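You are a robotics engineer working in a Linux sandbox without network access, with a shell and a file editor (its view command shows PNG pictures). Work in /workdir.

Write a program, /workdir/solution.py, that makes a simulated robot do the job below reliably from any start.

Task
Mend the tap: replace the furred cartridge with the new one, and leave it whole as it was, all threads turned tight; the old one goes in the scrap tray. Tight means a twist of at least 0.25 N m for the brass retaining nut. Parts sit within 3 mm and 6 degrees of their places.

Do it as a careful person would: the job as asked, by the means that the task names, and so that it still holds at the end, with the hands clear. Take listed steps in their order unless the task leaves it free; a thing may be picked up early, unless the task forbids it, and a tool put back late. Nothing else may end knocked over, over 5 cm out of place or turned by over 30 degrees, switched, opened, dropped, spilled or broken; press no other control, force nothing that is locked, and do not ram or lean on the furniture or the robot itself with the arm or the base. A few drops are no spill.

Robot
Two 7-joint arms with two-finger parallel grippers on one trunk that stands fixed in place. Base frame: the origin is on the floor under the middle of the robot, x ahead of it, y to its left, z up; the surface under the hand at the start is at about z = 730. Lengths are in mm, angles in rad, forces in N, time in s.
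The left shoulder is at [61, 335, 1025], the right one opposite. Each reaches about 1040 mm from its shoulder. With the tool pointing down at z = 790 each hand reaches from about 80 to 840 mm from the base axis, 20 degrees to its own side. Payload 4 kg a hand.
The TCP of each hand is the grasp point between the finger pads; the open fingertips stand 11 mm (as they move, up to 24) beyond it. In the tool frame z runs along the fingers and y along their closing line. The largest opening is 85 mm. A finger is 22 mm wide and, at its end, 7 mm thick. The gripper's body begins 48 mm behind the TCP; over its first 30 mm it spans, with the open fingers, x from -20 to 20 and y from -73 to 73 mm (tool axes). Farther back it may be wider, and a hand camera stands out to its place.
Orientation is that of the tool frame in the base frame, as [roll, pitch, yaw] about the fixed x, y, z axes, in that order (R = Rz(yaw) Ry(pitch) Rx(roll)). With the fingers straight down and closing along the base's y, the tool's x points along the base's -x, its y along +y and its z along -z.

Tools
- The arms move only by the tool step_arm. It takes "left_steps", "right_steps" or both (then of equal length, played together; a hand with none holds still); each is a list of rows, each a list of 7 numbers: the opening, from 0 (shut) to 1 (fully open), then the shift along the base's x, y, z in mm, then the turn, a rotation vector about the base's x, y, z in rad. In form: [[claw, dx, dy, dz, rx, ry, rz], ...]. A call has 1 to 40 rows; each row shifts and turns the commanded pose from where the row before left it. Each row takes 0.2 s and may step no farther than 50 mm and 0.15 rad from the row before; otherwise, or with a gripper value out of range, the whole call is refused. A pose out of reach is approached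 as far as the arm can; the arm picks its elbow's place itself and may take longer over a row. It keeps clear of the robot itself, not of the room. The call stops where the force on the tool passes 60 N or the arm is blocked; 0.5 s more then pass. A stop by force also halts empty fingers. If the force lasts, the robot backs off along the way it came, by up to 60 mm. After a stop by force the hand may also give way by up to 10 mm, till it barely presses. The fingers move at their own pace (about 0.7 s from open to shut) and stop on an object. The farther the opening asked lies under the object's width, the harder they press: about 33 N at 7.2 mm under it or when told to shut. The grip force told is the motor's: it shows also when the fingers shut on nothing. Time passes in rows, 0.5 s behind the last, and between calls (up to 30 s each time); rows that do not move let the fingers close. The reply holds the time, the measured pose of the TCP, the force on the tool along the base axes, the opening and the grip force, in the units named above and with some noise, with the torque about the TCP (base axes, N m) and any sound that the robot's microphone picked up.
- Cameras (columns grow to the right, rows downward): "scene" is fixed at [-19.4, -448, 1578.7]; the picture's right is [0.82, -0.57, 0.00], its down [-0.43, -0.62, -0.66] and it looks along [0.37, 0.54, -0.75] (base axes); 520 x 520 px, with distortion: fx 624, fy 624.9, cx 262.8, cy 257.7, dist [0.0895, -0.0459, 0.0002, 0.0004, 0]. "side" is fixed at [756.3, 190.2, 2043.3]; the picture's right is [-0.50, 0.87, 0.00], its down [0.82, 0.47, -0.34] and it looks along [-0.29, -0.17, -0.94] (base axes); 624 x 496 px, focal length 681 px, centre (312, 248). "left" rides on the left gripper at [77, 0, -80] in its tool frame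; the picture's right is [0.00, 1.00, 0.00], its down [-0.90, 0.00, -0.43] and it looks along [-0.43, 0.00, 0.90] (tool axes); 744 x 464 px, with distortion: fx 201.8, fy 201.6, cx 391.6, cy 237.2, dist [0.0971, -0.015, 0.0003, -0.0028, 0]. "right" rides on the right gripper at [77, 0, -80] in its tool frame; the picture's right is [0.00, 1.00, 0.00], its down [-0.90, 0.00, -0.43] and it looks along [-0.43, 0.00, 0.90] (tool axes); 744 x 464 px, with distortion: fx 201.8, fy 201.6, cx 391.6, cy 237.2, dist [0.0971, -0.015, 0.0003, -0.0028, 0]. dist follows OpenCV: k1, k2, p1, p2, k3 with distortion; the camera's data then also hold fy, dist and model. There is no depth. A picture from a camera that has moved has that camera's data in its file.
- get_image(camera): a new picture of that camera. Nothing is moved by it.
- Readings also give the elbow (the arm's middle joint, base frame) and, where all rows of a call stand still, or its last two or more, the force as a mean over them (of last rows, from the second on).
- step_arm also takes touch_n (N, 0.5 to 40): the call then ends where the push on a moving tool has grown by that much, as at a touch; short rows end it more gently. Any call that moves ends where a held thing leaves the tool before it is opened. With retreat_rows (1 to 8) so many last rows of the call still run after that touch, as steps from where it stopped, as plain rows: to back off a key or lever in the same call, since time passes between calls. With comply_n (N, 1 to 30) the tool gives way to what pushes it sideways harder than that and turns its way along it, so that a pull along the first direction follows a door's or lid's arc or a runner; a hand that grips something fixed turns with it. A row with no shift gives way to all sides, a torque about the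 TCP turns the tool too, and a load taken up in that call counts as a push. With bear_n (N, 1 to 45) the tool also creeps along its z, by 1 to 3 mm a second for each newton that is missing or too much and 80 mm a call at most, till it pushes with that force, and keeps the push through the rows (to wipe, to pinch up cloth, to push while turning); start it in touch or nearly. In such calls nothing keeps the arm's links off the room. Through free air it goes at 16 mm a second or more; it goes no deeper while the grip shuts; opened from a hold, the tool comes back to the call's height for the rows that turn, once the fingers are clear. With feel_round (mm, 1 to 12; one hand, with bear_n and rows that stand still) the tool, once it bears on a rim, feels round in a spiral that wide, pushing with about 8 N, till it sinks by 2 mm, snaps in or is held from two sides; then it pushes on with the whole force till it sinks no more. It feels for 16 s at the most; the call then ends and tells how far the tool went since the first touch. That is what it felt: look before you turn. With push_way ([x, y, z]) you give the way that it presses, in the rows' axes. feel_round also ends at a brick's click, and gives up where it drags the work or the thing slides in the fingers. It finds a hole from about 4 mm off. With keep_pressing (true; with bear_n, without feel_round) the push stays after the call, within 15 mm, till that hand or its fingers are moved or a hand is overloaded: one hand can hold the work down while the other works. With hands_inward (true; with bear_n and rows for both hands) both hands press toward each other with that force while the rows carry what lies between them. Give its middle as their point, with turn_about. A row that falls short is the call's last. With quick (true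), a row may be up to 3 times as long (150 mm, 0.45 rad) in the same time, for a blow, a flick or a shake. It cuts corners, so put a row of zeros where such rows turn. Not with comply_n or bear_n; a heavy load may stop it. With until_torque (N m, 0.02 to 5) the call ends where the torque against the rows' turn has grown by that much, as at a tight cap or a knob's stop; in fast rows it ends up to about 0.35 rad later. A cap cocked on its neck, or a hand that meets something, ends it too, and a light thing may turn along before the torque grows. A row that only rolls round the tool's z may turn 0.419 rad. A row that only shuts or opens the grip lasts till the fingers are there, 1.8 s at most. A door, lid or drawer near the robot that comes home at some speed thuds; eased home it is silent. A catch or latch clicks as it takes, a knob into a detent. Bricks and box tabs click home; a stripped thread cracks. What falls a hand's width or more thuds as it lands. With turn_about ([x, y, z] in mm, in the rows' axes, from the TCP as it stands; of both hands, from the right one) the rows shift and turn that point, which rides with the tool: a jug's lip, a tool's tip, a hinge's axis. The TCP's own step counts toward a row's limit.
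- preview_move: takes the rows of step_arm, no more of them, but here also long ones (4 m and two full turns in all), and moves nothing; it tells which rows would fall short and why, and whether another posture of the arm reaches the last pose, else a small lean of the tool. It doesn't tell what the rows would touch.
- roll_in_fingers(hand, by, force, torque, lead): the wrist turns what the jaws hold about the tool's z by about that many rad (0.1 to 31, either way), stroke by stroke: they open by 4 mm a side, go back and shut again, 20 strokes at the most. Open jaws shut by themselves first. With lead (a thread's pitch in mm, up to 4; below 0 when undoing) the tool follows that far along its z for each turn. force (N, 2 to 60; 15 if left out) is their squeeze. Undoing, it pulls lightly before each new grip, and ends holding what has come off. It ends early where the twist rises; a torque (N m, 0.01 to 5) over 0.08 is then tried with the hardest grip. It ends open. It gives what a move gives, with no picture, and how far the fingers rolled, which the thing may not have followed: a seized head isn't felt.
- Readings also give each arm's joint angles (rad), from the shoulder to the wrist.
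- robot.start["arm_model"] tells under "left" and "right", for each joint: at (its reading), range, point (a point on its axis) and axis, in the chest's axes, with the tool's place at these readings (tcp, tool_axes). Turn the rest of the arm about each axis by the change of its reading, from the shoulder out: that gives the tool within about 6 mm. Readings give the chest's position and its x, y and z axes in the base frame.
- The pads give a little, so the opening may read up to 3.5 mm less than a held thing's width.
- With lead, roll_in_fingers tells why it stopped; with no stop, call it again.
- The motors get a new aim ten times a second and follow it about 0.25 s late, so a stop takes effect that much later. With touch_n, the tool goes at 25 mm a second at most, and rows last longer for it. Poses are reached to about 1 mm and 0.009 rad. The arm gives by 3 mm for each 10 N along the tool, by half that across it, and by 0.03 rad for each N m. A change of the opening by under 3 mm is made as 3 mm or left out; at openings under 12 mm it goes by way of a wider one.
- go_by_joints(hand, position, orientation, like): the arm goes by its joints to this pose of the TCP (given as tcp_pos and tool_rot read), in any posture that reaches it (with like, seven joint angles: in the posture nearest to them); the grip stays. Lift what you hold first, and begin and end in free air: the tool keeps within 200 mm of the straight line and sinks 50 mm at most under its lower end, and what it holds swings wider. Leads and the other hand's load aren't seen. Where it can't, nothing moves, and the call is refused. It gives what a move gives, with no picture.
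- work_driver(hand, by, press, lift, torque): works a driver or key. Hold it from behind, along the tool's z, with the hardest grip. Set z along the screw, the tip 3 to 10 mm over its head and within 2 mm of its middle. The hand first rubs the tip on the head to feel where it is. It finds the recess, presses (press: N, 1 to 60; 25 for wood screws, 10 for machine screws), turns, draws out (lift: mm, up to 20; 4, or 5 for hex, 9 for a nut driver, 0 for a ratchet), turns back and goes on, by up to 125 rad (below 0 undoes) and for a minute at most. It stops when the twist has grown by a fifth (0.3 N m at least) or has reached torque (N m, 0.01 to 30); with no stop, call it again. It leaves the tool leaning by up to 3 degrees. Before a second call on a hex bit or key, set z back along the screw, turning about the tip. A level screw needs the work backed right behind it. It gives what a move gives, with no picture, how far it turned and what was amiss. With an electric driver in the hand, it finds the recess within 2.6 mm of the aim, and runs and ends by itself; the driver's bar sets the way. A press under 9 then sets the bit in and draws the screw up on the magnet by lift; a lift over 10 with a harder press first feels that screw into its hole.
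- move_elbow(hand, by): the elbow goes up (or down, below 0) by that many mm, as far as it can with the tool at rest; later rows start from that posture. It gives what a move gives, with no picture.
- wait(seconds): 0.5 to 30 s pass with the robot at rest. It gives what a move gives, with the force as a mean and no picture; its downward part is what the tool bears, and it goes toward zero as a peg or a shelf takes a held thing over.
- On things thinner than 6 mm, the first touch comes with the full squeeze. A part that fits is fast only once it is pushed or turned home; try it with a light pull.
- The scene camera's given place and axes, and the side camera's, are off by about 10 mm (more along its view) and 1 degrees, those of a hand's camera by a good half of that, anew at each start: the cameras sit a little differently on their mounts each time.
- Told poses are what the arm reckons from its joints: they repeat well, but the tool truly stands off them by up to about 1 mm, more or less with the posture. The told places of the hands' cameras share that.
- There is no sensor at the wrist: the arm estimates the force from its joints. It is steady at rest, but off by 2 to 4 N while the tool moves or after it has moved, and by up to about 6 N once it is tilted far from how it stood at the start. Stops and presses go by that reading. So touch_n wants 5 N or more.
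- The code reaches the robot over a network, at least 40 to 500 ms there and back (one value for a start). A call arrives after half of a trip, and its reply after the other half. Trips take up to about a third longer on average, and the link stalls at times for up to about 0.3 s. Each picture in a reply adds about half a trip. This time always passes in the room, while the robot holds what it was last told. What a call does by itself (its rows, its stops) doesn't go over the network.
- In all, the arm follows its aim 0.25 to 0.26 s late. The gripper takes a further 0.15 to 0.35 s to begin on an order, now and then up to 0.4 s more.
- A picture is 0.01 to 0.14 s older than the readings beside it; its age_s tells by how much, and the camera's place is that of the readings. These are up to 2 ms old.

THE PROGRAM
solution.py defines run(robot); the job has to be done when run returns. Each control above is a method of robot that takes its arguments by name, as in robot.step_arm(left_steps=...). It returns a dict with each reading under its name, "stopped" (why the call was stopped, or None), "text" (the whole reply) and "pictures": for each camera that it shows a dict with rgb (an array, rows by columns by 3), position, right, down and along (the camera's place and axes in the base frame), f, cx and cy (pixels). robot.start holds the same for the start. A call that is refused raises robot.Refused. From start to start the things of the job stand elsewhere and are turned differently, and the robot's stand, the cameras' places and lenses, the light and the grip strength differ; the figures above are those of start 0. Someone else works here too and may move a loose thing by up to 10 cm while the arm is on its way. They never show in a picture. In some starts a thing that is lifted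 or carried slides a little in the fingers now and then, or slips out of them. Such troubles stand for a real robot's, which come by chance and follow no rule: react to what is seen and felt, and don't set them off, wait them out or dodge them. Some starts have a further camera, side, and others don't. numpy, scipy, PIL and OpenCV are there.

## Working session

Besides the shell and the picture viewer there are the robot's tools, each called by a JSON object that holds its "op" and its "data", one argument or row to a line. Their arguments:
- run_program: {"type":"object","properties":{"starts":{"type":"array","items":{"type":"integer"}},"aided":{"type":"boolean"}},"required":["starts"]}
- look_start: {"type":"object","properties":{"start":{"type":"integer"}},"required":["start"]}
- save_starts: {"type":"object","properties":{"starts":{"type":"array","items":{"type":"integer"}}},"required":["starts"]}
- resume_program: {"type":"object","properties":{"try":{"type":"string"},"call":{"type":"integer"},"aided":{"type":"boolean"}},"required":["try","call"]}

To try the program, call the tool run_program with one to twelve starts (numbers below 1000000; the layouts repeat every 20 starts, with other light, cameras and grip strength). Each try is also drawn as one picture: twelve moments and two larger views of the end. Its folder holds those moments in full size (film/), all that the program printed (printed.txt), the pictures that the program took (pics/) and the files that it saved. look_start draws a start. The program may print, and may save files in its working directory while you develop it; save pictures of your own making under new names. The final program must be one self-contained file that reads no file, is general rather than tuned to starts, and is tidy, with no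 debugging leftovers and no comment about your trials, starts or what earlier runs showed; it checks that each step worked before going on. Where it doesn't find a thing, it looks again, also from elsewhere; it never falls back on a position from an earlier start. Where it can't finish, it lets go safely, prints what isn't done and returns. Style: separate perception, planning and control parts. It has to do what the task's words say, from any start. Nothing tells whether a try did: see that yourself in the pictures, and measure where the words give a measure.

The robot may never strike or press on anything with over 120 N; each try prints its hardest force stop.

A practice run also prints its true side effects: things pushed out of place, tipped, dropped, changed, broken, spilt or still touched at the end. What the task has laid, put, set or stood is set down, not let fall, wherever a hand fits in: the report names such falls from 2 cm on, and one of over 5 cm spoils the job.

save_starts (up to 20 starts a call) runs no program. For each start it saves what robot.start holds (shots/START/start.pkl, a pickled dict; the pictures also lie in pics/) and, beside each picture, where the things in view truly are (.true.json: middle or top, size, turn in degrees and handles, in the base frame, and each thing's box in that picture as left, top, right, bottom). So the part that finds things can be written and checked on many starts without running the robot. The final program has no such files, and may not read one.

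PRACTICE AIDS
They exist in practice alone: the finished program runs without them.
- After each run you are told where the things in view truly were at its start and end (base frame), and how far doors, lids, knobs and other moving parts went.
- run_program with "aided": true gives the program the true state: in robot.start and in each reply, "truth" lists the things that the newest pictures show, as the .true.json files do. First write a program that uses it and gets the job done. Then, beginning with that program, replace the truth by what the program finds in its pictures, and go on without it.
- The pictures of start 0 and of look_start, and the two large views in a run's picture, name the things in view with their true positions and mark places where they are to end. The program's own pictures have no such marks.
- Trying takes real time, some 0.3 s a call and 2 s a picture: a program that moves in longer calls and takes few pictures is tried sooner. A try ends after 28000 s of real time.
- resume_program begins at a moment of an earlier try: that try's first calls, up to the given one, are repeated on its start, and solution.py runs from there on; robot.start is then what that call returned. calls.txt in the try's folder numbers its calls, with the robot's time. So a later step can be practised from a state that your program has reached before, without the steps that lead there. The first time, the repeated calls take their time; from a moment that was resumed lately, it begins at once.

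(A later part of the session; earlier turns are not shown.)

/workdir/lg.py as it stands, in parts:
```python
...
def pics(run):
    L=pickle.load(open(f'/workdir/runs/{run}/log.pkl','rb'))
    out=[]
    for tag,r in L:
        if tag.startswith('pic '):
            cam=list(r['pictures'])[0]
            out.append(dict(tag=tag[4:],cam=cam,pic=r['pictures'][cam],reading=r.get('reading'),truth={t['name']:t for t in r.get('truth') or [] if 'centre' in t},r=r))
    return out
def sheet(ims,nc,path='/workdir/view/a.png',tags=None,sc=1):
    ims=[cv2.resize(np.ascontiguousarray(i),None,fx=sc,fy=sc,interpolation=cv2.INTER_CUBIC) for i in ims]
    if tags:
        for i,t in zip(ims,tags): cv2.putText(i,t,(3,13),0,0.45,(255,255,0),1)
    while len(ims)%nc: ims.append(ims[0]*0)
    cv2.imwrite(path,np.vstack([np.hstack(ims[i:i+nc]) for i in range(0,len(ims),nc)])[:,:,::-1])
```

View /workdir/view/a.png

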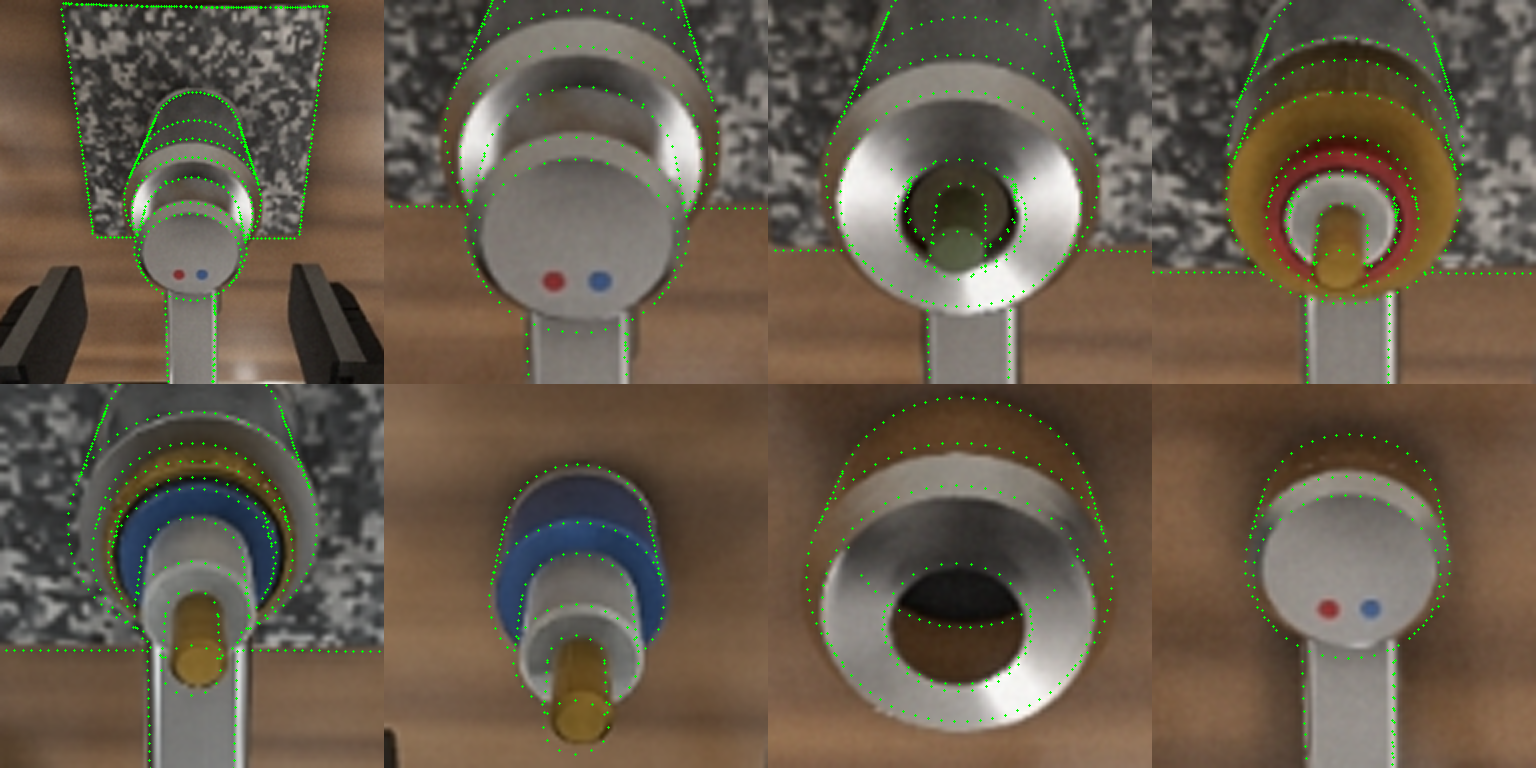

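```bash
cd /workdir; ls; ls src runs; wc -l src/*.py *.py; cat src/p0_head.py src/p1_camera.py src/p2_shapes.py src/p3_fit.py
```

```text
__pycache__
aided1.py
aided2.py
aided3.py
chk.py
dev.py
exp1.py
exp2.py
lg.py
lib0.py
mont.py
mounts.pkl
pics
runs
shapes0.py
shots
solution.py
src
start0
t1.py
t2.py
view
runs:
002_start0
003_start0
004_start0
005_start0
006_start0
007_start0
008_start0
009_start0
010_start0
011_start0
012_start0
013_start0
014_start7
015_start7
016_start11
016_start19
016_start2
016_start6
016_start8
017_start2
018_start2
019_start20
019_start21
019_start23
019_start24
019_start25
019_start29
019_start30
019_start32
019_start33
019_start35
019_start36
019_start37

src:
p0_head.py
p1_camera.py
p2_shapes.py
p3_fit.py
   11 src/p0_head.py
  101 src/p1_camera.py
   64 src/p2_shapes.py
   23 src/p3_fit.py
  153 aided1.py
  158 aided2.py
  220 aided3.py
   12 chk.py
    8 dev.py
   36 exp1.py
   26 exp2.py
   15 lg.py
   53 lib0.py
   12 mont.py
    9 shapes0.py
  220 solution.py
   12 t1.py
   24 t2.py
 1157 total
import itertools

import cv2
import numpy as np
from scipy.optimize import least_squares
from scipy.spatial.transform import Rotation


def turn(vector):
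    """Rotation matrix (or matrices) of a rotation vector (or vectors)."""
    return Rotation.from_rotvec(np.asarray(vector, float)).as_matrix()
class View:
    """One picture with its lens and its place; `mount` corrects the told place of the camera."""

    def __init__(self, picture, mount=np.zeros(6)):
        self.picture = picture
        self.rgb = picture["rgb"].astype(np.float32)
        self.focal = np.array([picture["f"], picture.get("fy", picture["f"])])
        self.centre = np.array([picture["cx"], picture["cy"]])
        self.dist = np.array(picture.get("dist", np.zeros(5)), float)
        self.place(mount)

    def place(self, mount):
        told = np.array([self.picture[k] for k in ("right", "down", "along")], float).T
        self.eye = self.picture["position"] + told @ mount[:3]
        self.axes = told @ turn(mount[3:])

    def project(self, points):
        """Pixels (column, row) of points in the base frame; what is out of sight lands far outside."""
        q = (points - self.eye) @ self.axes
        depth = np.maximum(q[..., 2], 1e-3)
        x, y = q[..., 0] / depth, q[..., 1] / depth
        r2 = x * x + y * y
        k1, k2, p1, p2, k3 = self.dist
        gain = 1 + r2 * (k1 + r2 * (k2 + r2 * k3))
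        u = x * gain + 2 * p1 * x * y + p2 * (r2 + 2 * x * x)
        v = y * gain + 2 * p2 * x * y + p1 * (r2 + 2 * y * y)
        pixels = np.stack([u, v], -1) * self.focal + self.centre
        pixels[r2 > 4.5] = -1e4
        return pixels

    def cast(self, pixels, height):
        """Where the rays through these pixels meet the level plane at that height."""
        lens = np.array([[self.focal[0], 0, self.centre[0]], [0, self.focal[1], self.centre[1]], [0, 0, 1]])
        flat = cv2.undistortPointsIter(np.reshape(pixels, (-1, 1, 2)).astype(float), lens, self.dist,
                                       None, None, (cv2.TERM_CRITERIA_COUNT, 30, 0))[:, 0]
        rays = np.c_[flat, np.ones(len(flat))] @ self.axes.T
        return self.eye + rays * ((height - self.eye[2]) / rays[:, 2:])


def sample(image, pixels):
    """Interpolated values of an image at an array (rows, columns, 2) of pixels; 0 outside."""
    return cv2.remap(image, pixels.astype(np.float32), None, cv2.INTER_LINEAR)


def level_grid(xs, ys, height):
    x, y = np.meshgrid(xs, ys, indexing="ij")
    return np.stack([x, y, np.full_like(x, height)], -1)


def match_texture(views, middle, reach):
    """Pairs of pixels (view i, view j, pixels in i, pixels in j) that show the same speckles of the slab."""
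    step, half = 0.75, 14
    span = np.arange(-80 - reach, 80 + reach, step)
    grid = level_grid(middle[0] + span, middle[1] + span, middle[2])
    flats = [sample(view.rgb.mean(2), view.project(grid)) for view in views]
    wide = half + int(reach / step)
    spots = range(wide, len(span) - wide, 16)
    pairs = []
    for i, j in itertools.combinations(range(len(views)), 2):
        here, there = [], []
        for a, b in itertools.product(spots, spots):
            patch = flats[i][a - half:a + half + 1, b - half:b + half + 1]
            if np.linalg.norm(grid[a, b, :2] - middle[:2]) < 40 or patch.std() < 0.15 * patch.mean() + 2:
                continue
            fit = cv2.matchTemplate(flats[j][a - wide:a + wide + 1, b - wide:b + wide + 1], patch,
                                    cv2.TM_CCOEFF_NORMED)
            p, q = np.unravel_index(fit.argmax(), fit.shape)
            if fit[p, q] > 0.75 and 0 < p < len(fit) - 1 and 0 < q < len(fit) - 1:
                peak = [0.5 * (f[0] - f[2]) / (f[0] - 2 * f[1] + f[2] - 1e-9)
                        for f in (fit[p - 1:p + 2, q], fit[p, q - 1:q + 2])]
                here.append(grid[a, b])
                there.append(grid[a, b] + step * np.r_[np.add([p, q], peak) - (wide - half), 0])
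        if here:
            pairs.append((i, j, views[i].project(np.array(here)), views[j].project(np.array(there))))
    return pairs


def calibrate(pictures, middle):
    """A hand camera's true mount, from its pictures of the slab whose top is about at `middle`.

    Returns the mount and the number of speckles that agree on it to within half a millimetre.
    """
    views = [View(picture) for picture in pictures]
    doubt = np.array([6, 6, 6, 0.012, 0.012, 0.012])

    def gaps(mount):
        for view in views:
            view.place(mount)
        found = [views[i].cast(a, middle[2]) - views[j].cast(b, middle[2]) for i, j, a, b in pairs]
        return np.concatenate(found + [np.zeros((0, 3))])[:, :2]

    def misfit(mount):
        gap = gaps(mount)
        return np.r_[(gap / np.sqrt(slack ** 2 + np.sum(gap ** 2, 1, keepdims=True))).ravel(), mount / doubt]

    mount = np.zeros(6)
    for reach, slack in ((26, 6.0), (6, 1.0), (3, 0.5)):
        pairs = match_texture(views, middle, reach)
        mount = least_squares(misfit, mount, x_scale=doubt).x
        agreed = np.sum(np.linalg.norm(gaps(mount), axis=1) < 0.5)
    return mount, int(agreed)
class Lathe:
    """A solid of revolution about z. Each corner (r, z, colour) gives the colour of the face after it."""

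    FINE = 4

    def __init__(self, *corners):
        self.corners = corners
        self.outline = np.array([corner[:2] for corner in corners], float)
        self.radius, self.height = self.outline.max(0)
        section = np.zeros((int(self.height * self.FINE) + 4, int(self.radius * self.FINE) + 4), np.uint8)
        cv2.fillPoly(section, [np.round(self.outline * self.FINE + [0, 1]).astype(np.int32)], 1)
        self.section = cv2.erode(section, np.ones((3, 3)))

    def holds(self, points):
        rows = np.clip(points[..., 2] * self.FINE + 1.5, 0, self.section.shape[0] - 1).astype(int)
        radii = np.hypot(points[..., 0], points[..., 1]) * self.FINE + 0.5
        return self.section[rows, np.minimum(radii, self.section.shape[1] - 1).astype(int)] > 0

    def marks(self, eye):
        """Points on edges with their directions, and points on faces with their colours."""
        edges, ways, dots, colours = [], [], [], []
        bearing, distance = np.arctan2(eye[1], eye[0]), np.hypot(eye[0], eye[1])
        for (r, z, colour), (r2, z2, _) in zip(self.corners, self.corners[1:] + self.corners[:1]):
            a = np.linspace(0, 2 * np.pi, int(r * 2.5), endpoint=False)
            edges += [np.c_[r * np.cos(a), r * np.sin(a), np.full_like(a, z)]]
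            ways += [np.c_[-np.sin(a), np.cos(a), np.zeros_like(a)]]
            if r == r2 and z2 > z and distance > r:
                heights = np.arange(z + 1.5, z2 - 1, 3.0)
                for a in bearing + np.arccos(r / distance) * np.array([-1, 1]):
                    edges += [np.c_[np.tile([r * np.cos(a), r * np.sin(a)], (len(heights), 1)), heights]]
                    ways += [np.tile([0, 0, 1.0], (len(heights), 1))]
            if colour:
                count = int((r + r2) * np.hypot(r2 - r, z2 - z) / 8) + 1
                a, share = np.arange(count) * 2.4, 0.25 + 0.5 * np.linspace(0, 1, count)
                radii = r + share * (r2 - r)
                dots += [np.c_[radii * np.cos(a), radii * np.sin(a), z + share * (z2 - z)]]
                colours += [colour] * count
        return edges, ways, dots, colours


class Block:
    """A box between two corners. `drawn` False makes it only hide what lies behind it."""

    def __init__(self, low, high, colour=None):
        self.low, self.high, self.colour = np.array(low, float), np.array(high, float), colour

    def holds(self, points):
        return np.all((points > self.low + 0.3) & (points < self.high - 0.3), -1)

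    def marks(self, eye):
        edges, ways = [], []
        for axis in range(3):
            along = np.arange(self.low[axis] + 3, self.high[axis] - 2, 3.0)
            for corner in itertools.product(*zip(self.low, self.high)):
                if corner[axis] == self.low[axis]:
                    line = np.tile(corner, (len(along), 1))
                    line[:, axis] = along
                    edges += [line]
                    ways += [np.tile(np.eye(3)[axis], (len(along), 1))]
        if not self.colour:
            return edges, ways, [], []
        spans = [np.linspace(a, b, int((b - a) ** 0.5) + 2)[1:-1] for a, b in zip(self.low[:2], self.high[:2])]
        dots = level_grid(*spans, self.high[2]).reshape(-1, 3)
        return edges, ways, [dots], [self.colour] * len(dots)
def visible_marks(shape, cover, eye):
    """The edge and face points of a shape that can be seen from `eye`, all in the shape's own frame.

    `shape` and `cover` list (solid, height of its foot); the solids of `cover` only hide things.
    """
    edges, ways, dots, colours = [], [], [np.zeros((0, 3))], []
    for solid, foot in shape:
        e, w, d, c = solid.marks(eye - [0, 0, foot])
        edges += [points + [0, 0, foot] for points in e]
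        dots += [points + [0, 0, foot] for points in d]
        ways += w
        colours += c
    points = np.concatenate(edges + dots)
    rays = eye - points
    rays /= np.linalg.norm(rays, axis=1, keepdims=True)
    seen = np.ones(len(points), bool)
    for depths in (np.arange(0.8, 6, 0.8), np.arange(6, 40, 2.0), np.arange(40, 160, 5.0)):
        trail = points[seen, None] + rays[seen, None] * depths[:, None]
        hidden = [solid.holds(trail - [0, 0, foot]).any(1) for solid, foot in shape + cover]
        seen[seen] = ~np.any(hidden, 0)
    ways = np.concatenate(ways)
    on_edge, on_face = seen[:len(ways)], seen[len(ways):]
    return points[:len(ways)][on_edge], ways[on_edge], points[len(ways):][on_face], np.array(colours)[on_face]
```

```bash
cd /workdir; cat shapes0.py t2.py t1.py dev.py lg.py; cat aided3.py
```

```text
TAP=[(Block((-75,-75,0),(75,75,20)),0),(Lathe((0,0,None),(29,0,None),(29,72,'grey'),(22,72,None),(22,85,'brass'),(18.5,85,None),(18.5,52,None),(0,52,None)),20),(Block((-107,-12,68),(-25,12,82),'grey'),0)]
CART=[(Lathe((0,0,None),(17.5,0,'blue'),(17.5,37,'blue'),(11,37,'grey'),(11,59,'grey'),(5,59,'brass'),(5,79,'brass'),(0,79,None)),0)]
BLACK=[(Lathe((11.75,0,'black'),(17,0,'black'),(17,8,'black'),(11.75,8,'black')),0)]
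RED=[(Lathe((11.75,0,'red'),(15.5,0,'red'),(15.5,9,'red'),(11.75,9,'red')),0)]
NUT=[(Lathe((22.5,0,'brass'),(25,0,'brass'),(25,25,'brass'),(12,25,None),(12,21,'brass'),(22.5,21,None)),0)]
DOME=[(Lathe((27,0,None),(29,0,None),(29,30,'grey'),(24.5,39,'grey'),(13,45,None),(13,43,None),(23,37,None),(27,29,None)),0)]
LEVER=[(Lathe((5.5,0,None),(19,0,None),(19,22,'grey'),(17,26,'grey'),(0,26,None),(0,14,None),(5.5,14,None)),0),(Block((-82,-9,16),(-15,9,24),'grey'),0)]
SH=[CART,BLACK,NUT,RED,DOME,LEVER]; SEAT=[72,109,96,121,92,138]
def stack(n): return [(s,f+z) for sh,z in zip(SH[:n],SEAT) for s,f in sh]
from dev import *
import sys
globals().update(load('p0','p1','p2','p3'))
exec(open('shapes0.py').read())
M=pickle.load(open('mounts.pkl','rb'))
s=29; P=lg.pics(f'019_start{s}')
def draw(p,shape,pos,R=np.eye(3),half=48,sc=4,mid=None):
    v=View(p['pic'],M[s,p['cam']]); e,w,d,c=visible_marks(shape,[],(v.eye-pos)@R)
    px=v.project(pos+e@R.T); c=np.round(v.project(np.array([pos+R@np.array(mid)]))[0]).astype(int)
    im=cv2.resize(p['pic']['rgb'][c[1]-half:c[1]+half,c[0]-half:c[0]+half],None,fx=sc,fy=sc,interpolation=cv2.INTER_CUBIC)
    for q in (px-c+half+.5)*sc: cv2.circle(im,tuple(np.round(q-.5).astype(int)),1,(0,255,0),-1)
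    return im
ims=[]
G={p['tag']:p for p in P}
ax=np.r_[axis(P[0]['truth']),730]
ims.append(draw(G['ontap chrome tap lever'],TAP+stack(6),ax,half=96,sc=2,mid=(0,0,110)))
ims.append(draw(G['ontap chrome tap lever'],TAP+stack(6),ax,mid=(0,0,145)))
ims.append(draw(G['ontap chrome dome cover'],TAP+stack(5),ax,mid=(0,0,125)))
ims.append(draw(G['seated red limiter ring'],TAP+stack(3+1),ax,mid=(0,0,115)))
ims.append(draw(G['seated new cartridge'],TAP+stack(1),ax,mid=(0,0,115)))
for n,k in(('new cartridge',0),('chrome dome cover',4),('chrome tap lever',5)):
    p=G['before '+n]; t=p['truth'][n]; pos=np.r_[t['centre'][:2],730]+[31.3*(k==5),0,0]
    ims.append(draw(p,SH[k],pos,mid=(0,0,25)))
lg.sheet(ims,4)
from dev import *
globals().update(load('p0','p1'))
M={}
for s in (20,23,25,35,36,21,24,29,30,32,33,37):
    P=lg.pics(f'019_start{s}')
    for h in('left','right'):
        C=[p for p in P if p['tag']=='cal' and p['cam']==h]; ax=axis(C[0]['truth']); t=time.time()
        m,n=calibrate([p['pic'] for p in C],np.r_[ax+[4,-3],750])
        m2,n2=calibrate([p['pic'] for p in C[:4]],np.r_[ax+[4,-3],750])
        M[s,h]=m2
        if s<30: print(s,h[0],np.round(m[:3],1),np.round(m[3:]*1000),n,'| no tilt',np.round((m2-m)[:3],1),np.round((m2-m)[3:]*1000),n2,'%.1fs'%(time.time()-t))
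pickle.dump(M,open('mounts.pkl','wb'))
import glob,pickle,numpy as np,cv2,time,os
import lg
def load(*names):
    g={}
    for n in names: exec(compile(open(glob.glob(f'/workdir/src/{n}*.py')[0]).read(),n,'exec'),g)
    return g
def axis(T):
    t=T['mixer tap body']; a=np.radians(t['yaw']+90); return np.array(t['centre'][:2])+16*np.array([np.cos(a),np.sin(a)])
import pickle,numpy as np,cv2
def pics(run):
    L=pickle.load(open(f'/workdir/runs/{run}/log.pkl','rb'))
    out=[]
    for tag,r in L:
        if tag.startswith('pic '):
            cam=list(r['pictures'])[0]
            out.append(dict(tag=tag[4:],cam=cam,pic=r['pictures'][cam],reading=r.get('reading'),truth={t['name']:t for t in r.get('truth') or [] if 'centre' in t},r=r))
    return out
def sheet(ims,nc,path='/workdir/view/a.png',tags=None,sc=1):
    ims=[cv2.resize(np.ascontiguousarray(i),None,fx=sc,fy=sc,interpolation=cv2.INTER_CUBIC) for i in ims]
    if tags:
        for i,t in zip(ims,tags): cv2.putText(i,t,(3,13),0,0.45,(255,255,0),1)
    while len(ims)%nc: ims.append(ims[0]*0)
    cv2.imwrite(path,np.vstack([np.hstack(ims[i:i+nc]) for i in range(0,len(ims),nc)])[:,:,::-1])
import numpy as np, pickle
from scipy.spatial.transform import Rotation as Rot
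def turn(v): return Rot.from_rotvec(np.array(v,float)).as_matrix()
def upright(yaw): return turn([0,0,yaw])@np.diag([1.,-1,-1])
LOG=[]; T={}
def note(r,tag):
    for t in r.get('truth') or []:
        if 'centre' in t:
            n=t['name']
            if n in T and np.linalg.norm(np.array(T[n]['centre'])-t['centre'])>3 and n not in tag: print('  !!MOVED',n,T[n]['centre'],t['centre'],tag,r.get('time_s'))
            T[n]=t
    LOG.append((tag,{k:v for k,v in r.items() if k not in('text',)}))
    if r.get('heard'): print('      heard',r['heard'],tag)
class Arm:
    def __init__(s, robot, hand):
        s.robot=robot; s.hand=hand; s.r=robot.start; s.claw=1.; s.tag=''; s.sg=1 if hand=='left' else -1; s.aim=s.pos; s.held=None
    @property
    def pos(s): return np.array(s.r[s.hand+'_tcp_pos'],float)
    @property
    def R(s): return Rot.from_euler('xyz',s.r[s.hand+'_tool_rot']).as_matrix()
    @property
    def yaw(s): return np.arctan2(s.R[1,0],s.R[0,0])
    @property
    def op(s): return s.r[s.hand+'_opening']
    def b(s,tag=''):
        r=s.r;h=s.hand
        print(tag,'t=%.0f'%r['time_s'],r[h+'_tcp_pos'],'F',r[h+'_ft_force'],'Tz',r[h+'_wrist_torque'][2],'op',r[h+'_opening'],np.round(r[h+'_joint angles'],1),(r['stopped'] or '')[:70])
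    def rows(s,rows,**kw):
        s.r=s.robot.step_arm(**{s.hand+'_steps':[[float(v) for v in r] for r in rows]},**kw); note(s.r,s.tag)
        want=s.aim+np.sum(rows,0)[1:4]
        s.aim=s.pos if s.r['stopped'] or np.linalg.norm(s.pos-want)>2 else want+0.4*(s.pos-want)
        if 'out of reach' in s.r['text']: print('   REACH',[l for l in s.r['text'].split('\n') if 'reach' in l])
        if s.r['stopped'] and 'asked' not in s.r['stopped']: s.b('   STOP'); print(s.r['stopped'])
        if s.held:
            n=s.held[0]; rel=s.R.T@(c(n)-s.pos)
            if np.linalg.norm(rel-s.held[1])>1.9: print('  !!SLID',n,np.round(s.held[1],1),np.round(rel,1),T[n],s.tag); s.b('   '); s.held=(n,rel); s.pic('slid '+n)
    def by(s,d,w=(0,0,0),n=1,**kw): s.rows([[s.claw,*(np.array(d)/n),*(np.array(w)/n)]]*n,**kw)
    def go(s,*pts,R=None,step=45,**kw):
        rows=[]; p=s.aim; Rc=s.R
        for i,q in enumerate(pts):
            q=np.array(q,float); d=q-p
            w=np.zeros(3) if R is None else Rot.from_matrix(R@Rc.T).as_rotvec()
            n=max(1,int(np.ceil(max(np.linalg.norm(d)/step,np.linalg.norm(w)/0.14))))
            rows+=[[s.claw,*(d/n),*(w/n)]]*n; p=q
            if R is not None: Rc=R
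        s.rows(rows,**kw)
    def joints(s,p,yaw=0.):
        az=np.arctan2(p[1]-s.sg*335,p[0]-60)
        s.r=s.robot.go_by_joints(hand=s.hand,position=[float(v) for v in p],orientation=[np.pi,0.,float(yaw)],like=[float(v) for v in(-s.sg*az,0.4,0,1.5,0,1.25,s.sg*(az-yaw))]); note(s.r,s.tag); s.aim=s.pos
    def fine(s,q,R=None,first=10):
        q=np.array(q,float)
        s.go(q+[0,0,first],R=R,step=20); s.go(q,R=R)
    def spin(s,a,dz=0,**kw):
        s.by([0,0,dz],-a*s.R[:,2],int(np.ceil(abs(a)/0.4)),**kw)
    def grip(s,mm):
        if mm>0: s.held=None
        s.claw=min(1,mm/85.); s.by([0,0,0])
    def take(s,name):
        s.grip(0); s.held=(name,s.R.T@(c(name)-s.pos))
    def pic(s,tag,cam=None):
        r=s.robot.get_image(camera=cam or s.hand); r=dict(r); r['reading']={k:v for k,v in s.r.items() if k!='pictures'}; note(r,'pic '+tag)
def c(name): return np.array(T[name]['centre'],float)
def show(name): t=T[name]; print('      ',name,t['centre'],t['yaw'],t['tilt'])
def axis():
    t=T['mixer tap body']; a=np.radians(t['yaw']+90); return np.array(t['centre'][:2])+16*np.array([np.cos(a),np.sin(a)])
P={'chrome tap lever':(868,25.5,38,60),'chrome dome cover':(822,38,58,80),'red limiter ring':(851,25.5,31,52),'brass retaining nut':(826,27,50,70),'black pressure ring':(839,25,34,55),'furred cartridge':(802,65,22,50),'new cartridge':(802,65,22,50)}
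def hub(name):
    p=c(name)[:2]
    if 'lever' in name: a=np.radians(T[name]['yaw']+90); p=p+31.3*np.array([np.cos(a),np.sin(a)])
    return p
def spots(n):
    ax=axis(); out=[]
    obs=[(c('scrap tray')[:2],150),(c('spares board')[:2],130),(c('new cartridge')[:2],110),(ax,160),(ax-[70,0],130)]
    cand=[np.array([x,y]) for x in np.arange(ax[0]-230,ax[0]+30,10) for y in np.arange(-500,300,10)]
    cand=[p for p in cand if 330<np.hypot(p[0]-60,p[1]+335)<650 and p[0]>230]
    cand.sort(key=lambda p:np.linalg.norm(p-ax))
    for k in range(n):
        for p in cand:
            if all(np.linalg.norm(p-o)>r for o,r in obs): out.append(p); obs.append((p,85)); break
        if k==0: obs.append((p-[60,0],75))
    return out
U=upright(0)
def held(A,name):
    foot,h,w,op=P[name]
    if abs(A.op-w)>3: print('LOST',name,A.op); A.held=None; A.by([0,0,0],n=5); show(name); A.pic('lost '+name); A.pic('lost scene '+name,'scene'); show(name); return False
    return True
def setdown(A,p,z,op,name):
    A.go([*p,A.pos[2]],[*p,z+12],R=U)
    if not held(A,name): return
    A.pic('before down '+name)
    A.by([0,0,-18],n=6,touch_n=6); A.grip(op); A.go([*p,z+50]); A.pic('parked '+name); show(name)
def fetch(A,name):
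  for attempt in range(3):
    foot,h,w,op=P[name]; A.tag='fetch '+name
    if T[name]['tilt']>5:
        if 'cartridge' in name: stand(A,name)
        else: raise RuntimeError('not upright')
    p=hub(name); p0=p; A.claw=op/85
    A.go([*A.pos[:2],930],[*p,930],[*p,T[name]['foot_top_z'][0]+h+50],R=U); A.pic('before '+name); p=hub(name); z=T[name]['foot_top_z'][0]+h
    if np.linalg.norm(p-p0)>3: print('  !!MOVED',name,p0,p)
    A.go([*p,z+50]); p1=hub(name); A.fine([*p1,z])
    if np.linalg.norm(p-hub(name))>3: print('  !!MOVED late',name,p,p1,hub(name))
    A.take(name); A.pic('gripped '+name); A.go([*p,888+h]); A.pic('lifted '+name)
    if not held(A,name): continue
    ax=axis()
    A.go([*ax,888+h]); A.pic('over tap '+name)
    if held(A,name): return
def direction(name):
    a=np.radians(T[name]['yaw']); return a
def stand(A,name):
    A.tag='stand '+name; show(name)
    a=direction(name); u=np.array([np.cos(a),np.sin(a),0]); 
    p=c(name); A.claw=65/85
    A.go([*A.pos[:2],930],[*p[:2],930],[*p[:2],810],R=U); A.pic('lying '+name)
    pic=LOG[-1][1]['pictures'][A.hand]; rgb=pic['rgb'].astype(int); vv,uu=np.nonzero((rgb[...,2]>rgb[...,0]+25)&(rgb[...,2]>rgb[...,1]+10))
    d=pic['along']+pic['right']*(np.median(uu)-pic['cx'])/pic['f']+pic['down']*(np.median(vv)-pic['cy'])/pic['f']
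    blue=pic['position']+d*(755-pic['position'][2])/d[2]; p=c(name)
    best=max(range(4),key=lambda k:np.dot((p-blue)[:2],[np.cos(a+k*np.pi/2),np.sin(a+k*np.pi/2)])); a+=best*np.pi/2; print('  quarter',best,np.round(p-blue))
    u=np.array([np.cos(a),np.sin(a),0]); g=p-u*19; g[2]=755.5
    ax=axis(); obs=[(c('spares board')[:2],125),(ax,190)]
    cand=[np.array([x,y]) for x in np.arange(ax[0]-200,ax[0]+30,10) for y in np.arange(100,520,10) if 350<np.hypot(x-60,y-335)<560]
    cand=[q for q in cand if all(np.linalg.norm(q+[0,k]-o)>r for o,r in obs for k in(0,60))]
    q=min(cand,key=lambda q:np.linalg.norm(q-g[:2])); b=np.pi/2+np.arctan2(q[1]-335,q[0]-60)
    da=(b-a+np.pi)%(2*np.pi)-np.pi
    yaw=min([(a+k*np.pi+np.pi)%(2*np.pi)-np.pi for k in(0,1)],key=lambda y:max(abs(y),abs(y+da))); print('  stage',q,'yaw',yaw,'da',da)
    A.go([*g[:2],810]); A.spin(yaw); A.pic('lying2 '+name); A.go(g,R=upright(yaw),step=20); A.take(name); A.b('  top grip'); A.pic('lying gripped '+name)
    A.go(g+[0,0,25],[*q,780]); A.spin(da); A.by([0,0,-30],n=10,touch_n=6); A.b('  down'); A.grip(65); A.go([*q,840]); show(name); A.pic('staged '+name)
    u=np.array([np.cos(b),np.sin(b),0]); side=np.cross([0,0,1],u); al=np.radians(50)
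    g=c(name)-u*17; z=-u*np.sin(al)-np.array([0,0,np.cos(al)]); R0=upright(b+np.pi); 
    dy=(b+np.pi-A.yaw+np.pi)%(2*np.pi)-np.pi; want=(b+np.pi+np.pi)%(2*np.pi)-np.pi; A.spin(want-A.yaw)
    R1=turn(side*al)@R0; print(R1[:,2],z,R1[:,0])
    tcp=g-z*13; A.go(tcp-z*60,R=R1); A.b('  pre'); A.pic('tilted '+name); A.pic('tilted scene','scene'); A.go(tcp,step=15,touch_n=10); A.b('  at'); A.take(name); A.b('  grip'); A.pic('tilted grip '+name)
    A.go(tcp+[0,0,70]); R2=turn([0,0,np.pi])@turn(-side*np.pi/2)@R1
    A.spin(A.sg*np.pi); A.b('  rolled'); A.go(A.aim,R=R2); A.b('  rolled2'); show(name); A.pic('rolled '+name)
    A.go([*A.aim[:2],730+22.5+13*np.cos(np.pi/2-al)+10]); A.by([0,0,-18],n=6,touch_n=6); A.b('  stood'); A.pic('stood scene','scene'); A.grip(65); A.go(A.aim-A.R[:,2]*80); show(name)
    A.go([*A.aim[:2],930],R=upright(A.yaw)); A.b('  up'); A.joints([*q,930]); A.b('  norm')
def calviews(A):
    ax=axis(); sh=np.array([60,A.sg*335]); d=np.linalg.norm(ax-sh); p=ax if d<640 else sh+(ax-sh)*640/d
    az=np.arctan2(*(p-sh)[::-1]); A.claw=1
    A.go([*p,1020],R=U); A.pic('cal')
    A.go([*p,930]); A.pic('cal')
    A.go([*p,940],R=upright(az+1.6)); A.pic('cal')
    A.go([*p,940],R=upright(az)); A.go([*p,940],R=upright(az-1.6)); A.pic('cal')
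    A.go([*p,950],R=turn([0,-0.45,0])@U); A.pic('cal')
    A.go([*p,950],R=turn([A.sg*-0.4,0,0])@U); A.pic('cal')
    A.joints([*p,950])
def run(robot):
    try: job(robot)
    except Exception as e: print('FAILED',repr(e))
    pickle.dump(LOG,open('log.pkl','wb'))
def press(A,name,op,z):
    ax=axis(); A.go([*ax,z+8]); A.grip(op); A.by([0,0,-12],n=4,touch_n=6); tot=0
    for k in range(10):
        d=9 if k==0 else 3; tot+=d
        A.by([0,0,-d],n=2); print('%.1f@%.1f'%(A.r['right_ft_force'][2],A.pos[2]),end=' ')
        if A.r.get('heard') or A.r['right_ft_force'][2]>45: break
    print(); A.by([0,0,tot+15],n=3); show(name)
def job(robot):
    note(robot.start,'start')
    L=Arm(robot,'left'); A=Arm(robot,'right')
    for a in(A,L): a.joints([480,a.sg*335,1080])
    for a in(A,L): a.pic('ready')
    A.pic('ready','scene')
    calviews(L); name='new cartridge'
    if T[name]['tilt']>5: stand(L,name)
    L.go([*L.pos[:2],960],[400,400,1060],R=U)
    calviews(A)
    order=list(P)[:6]; sp=spots(5)
    for i,name in enumerate(order):
        foot,h,w,op=P[name]; A.tag='take '+name; print(name)
        A.claw=op/85; A.go([*A.pos[:2],930],[*axis(),930],R=U); A.pic('ontap '+name); ax=axis(); A.go([*ax,930])
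        if 'nut' in name:
            az=np.arctan2(ax[1]+335,ax[0]-60); A.spin(az-2.1)
        A.fine([*ax,foot+h])
        if 'nut' in name:
            for k in range(5):
                A.grip(0); A.spin(4.2,1.0)
                if k<4: A.grip(op); A.spin(-4.2); A.go([*ax,A.aim[2]])
            A.b('  undone'); show(name)
            h=A.pos[2]-830.5
        if i<2:
            A.grip(0)
            for k in range(10):
                A.by([0,0,2.5]); print('%.1f'%A.r['right_ft_force'][2],end=' ')
                if A.r.get('heard'): break
            print()
        A.take(name); A.pic('ontap gripped '+name)
        A.go([*ax,888+h],step=15)
        if 'nut' in name: A.go(A.aim,R=U)
        A.pic('lifted off '+name)
        if not held(A,name): continue
        setdown(A,sp[i] if i<5 else c('scrap tray')[:2],(730 if i<5 else 734)+h,op,name)
        if 'nut' in name: A.go([*A.aim[:2],930]); A.joints(A.aim); A.b('  norm')
    name='new cartridge'
    A.go([*A.pos[:2],930],[400,-400,1060])
    fetch(L,name); L.tag='put '+name
    L.fine([*axis(),906]); L.held=None; L.by([0,0,-45],n=15,touch_n=8); L.b('  in'); L.grip(55); L.by([0,0,63],n=3); L.pic('seated '+name); show(name); L.go([400,400,1060])
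    for name in order[4::-1]:
        foot,h,w,op=P[name]; print(name)
        fetch(A,name); A.tag='put '+name; ax=axis()
        if 'nut' in name: az=np.arctan2(ax[1]+335,ax[0]-60); A.spin(az+2.1); A.pic('over tap2 '+name)
        A.fine([*ax,(883 if 'lever' in name else 864)+h],first=6); A.pic('near '+name); print('  err',np.round(A.pos[:2]-ax,1))
        d=foot+h-A.pos[2]-5; A.held=None
        A.by([0,0,d],n=int(np.ceil(-d/3)),touch_n=7); A.b('  touch'); show(name)
        if 'nut' in name:
            for k in range(6):
                A.grip(0); A.by([0,0,-1])
                A.spin(-4.2,-1.0,until_torque=0.45)
                A.b('  turn')
                if A.r['stopped']: break
                A.grip(op); A.spin(4.2,1)
            for q in range(4): A.spin(-0.03); print('   tz',A.r['right_wrist_torque'][2],T[name]['yaw'],end='')
            print()
        A.grip(op)
        if 'dome' in name: press(A,name,28,868.5+24)
        if 'lever' in name: press(A,name,10,895.5+24)
        A.go([*ax,930])
        if 'nut' in name: A.joints([*ax,940])
        A.claw=.7; A.go([*ax,930],R=U); A.pic('seated '+name); show(name)
    A.go([400,-400,1060])
```

```bash
cd /workdir; cat > t3.py <<'E'
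from dev import *
P=lg.pics('019_start35')
print([ (i,p['tag'],p['cam'][0]) for i,p in enumerate(P)])
R=[p for p in P if p['tag']=='ready' and p['cam']!='scene']+[p for p in P if p['tag'] in('before red limiter ring','over tap black pressure ring')]
lg.sheet([p['pic']['rgb'] for p in R[:4]],2)
for k,t in P[2]['truth'].items(): print(t)
E
python3 t3.py
```

```text
[(0, 'ready', 'r'), (1, 'ready', 'l'), (2, 'ready', 's'), (3, 'cal', 'l'), (4, 'cal', 'l'), (5, 'cal', 'l'), (6, 'cal', 'l'), (7, 'cal', 'l'), (8, 'cal', 'l'), (9, 'lying new cartridge', 'l'), (10, 'lying2 new cartridge', 'l'), (11, 'lying gripped new cartridge', 'l'), (12, 'staged new cartridge', 'l'), (13, 'tilted new cartridge', 'l'), (14, 'tilted scene', 's'), (15, 'tilted grip new cartridge', 'l'), (16, 'rolled new cartridge', 'l'), (17, 'slid new cartridge', 'l'), (18, 'stood scene', 's'), (19, 'cal', 'r'), (20, 'cal', 'r'), (21, 'cal', 'r'), (22, 'cal', 'r'), (23, 'cal', 'r'), (24, 'cal', 'r'), (25, 'ontap chrome tap lever', 'r'), (26, 'ontap gripped chrome tap lever', 'r'), (27, 'lifted off chrome tap lever', 'r'), (28, 'before down chrome tap lever', 'r'), (29, 'parked chrome tap lever', 'r'), (30, 'ontap chrome dome cover', 'r'), (31, 'ontap gripped chrome dome cover', 'r'), (32, 'lifted off chrome dome cover', 'r'), (33, 'before down chrome dome cover', 'r'), (34, 'parked chrome dome cover', 'r'), (35, 'ontap red limiter ring', 'r'), (36, 'ontap gripped red limiter ring', 'r'), (37, 'lifted off red limiter ring', 'r'), (38, 'before down red limiter ring', 'r'), (39, 'parked red limiter ring', 'r'), (40, 'ontap brass retaining nut', 'r'), (41, 'ontap gripped brass retaining nut', 'r'), (42, 'lifted off brass retaining nut', 'r'), (43, 'before down brass retaining nut', 'r'), (44, 'parked brass retaining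 nut', 'r'), (45, 'ontap black pressure ring', 'r'), (46, 'ontap gripped black pressure ring', 'r'), (47, 'lifted off black pressure ring', 'r'), (48, 'before down black pressure ring', 'r'), (49, 'parked black pressure ring', 'r'), (50, 'ontap furred cartridge', 'r'), (51, 'ontap gripped furred cartridge', 'r'), (52, 'lifted off furred cartridge', 'r'), (53, 'before down furred cartridge', 'r'), (54, 'parked furred cartridge', 'r'), (55, 'before new cartridge', 'l'), (56, 'gripped new cartridge', 'l'), (57, 'lifted new cartridge', 'l'), (58, 'over tap new cartridge', 'l'), (59, 'seated new cartridge', 'l'), (60, 'before black pressure ring', 'r'), (61, 'gripped black pressure ring', 'r'), (62, 'lifted black pressure ring', 'r'), (63, 'over tap black pressure ring', 'r'), (64, 'near black pressure ring', 'r'), (65, 'seated black pressure ring', 'r'), (66, 'before brass retaining nut', 'r'), (67, 'gripped brass retaining nut', 'r'), (68, 'lifted brass retaining nut', 'r'), (69, 'over tap brass retaining nut', 'r'), (70, 'over tap2 brass retaining nut', 'r'), (71, 'near brass retaining nut', 'r'), (72, 'seated brass retaining nut', 'r'), (73, 'before red limiter ring', 'r'), (74, 'gripped red limiter ring', 'r'), (75, 'lifted red limiter ring', 'r'), (76, 'over tap red limiter ring', 'r'), (77, 'near red limiter ring', 'r'), (78, 'seated red limiter ring', 'r'), (79, 'before chrome dome cover', 'r'), (80, 'gripped chrome dome cover', 'r'), (81, 'lifted chrome dome cover', 'r'), (82, 'over tap chrome dome cover', 'r'), (83, 'near chrome dome cover', 'r'), (84, 'seated chrome dome cover', 'r'), (85, 'before chrome tap lever', 'r'), (86, 'gripped chrome tap lever', 'r'), (87, 'lifted chrome tap lever', 'r'), (88, 'over tap chrome tap lever', 'r'), (89, 'near chrome tap lever',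 'r'), (90, 'seated chrome tap lever', 'r')]
{'name': 'new cartridge', 'centre': [456.0, 155.0, 747.0], 'size': [35.0, 35.0, 79.0], 'yaw': 159.0, 'tilt': 90, 'foot_top_z': [727.0, 768.0]}
{'name': 'chrome dome cover', 'centre': [531.0, -70.0, 845.0], 'size': [58.0, 58.0, 45.0], 'yaw': -90.0, 'tilt': 0, 'foot_top_z': [822.0, 867.0]}
{'name': 'chrome tap lever', 'centre': [500.0, -70.0, 881.0], 'size': [38.0, 101.0, 26.0], 'yaw': -90.0, 'tilt': 0, 'foot_top_z': [868.0, 894.0]}
{'name': 'spares board', 'centre': [468.0, 264.0, 734.0], 'size': [100.0, 100.0, 8.0], 'yaw': -111.0, 'tilt': 0, 'foot_top_z': [730.0, 738.0]}
{'name': 'scrap tray', 'centre': [391.0, -339.0, 744.0], 'size': [130.0, 110.0, 28.0], 'yaw': -77.0, 'tilt': 0, 'foot_top_z': [730.0, 758.0]}
{'name': 'mixer tap body', 'centre': [515.0, -70.0, 783.0], 'size': [150.0, 182.0, 105.0], 'yaw': -90.0, 'tilt': 0, 'foot_top_z': [730.0, 835.0]}
```

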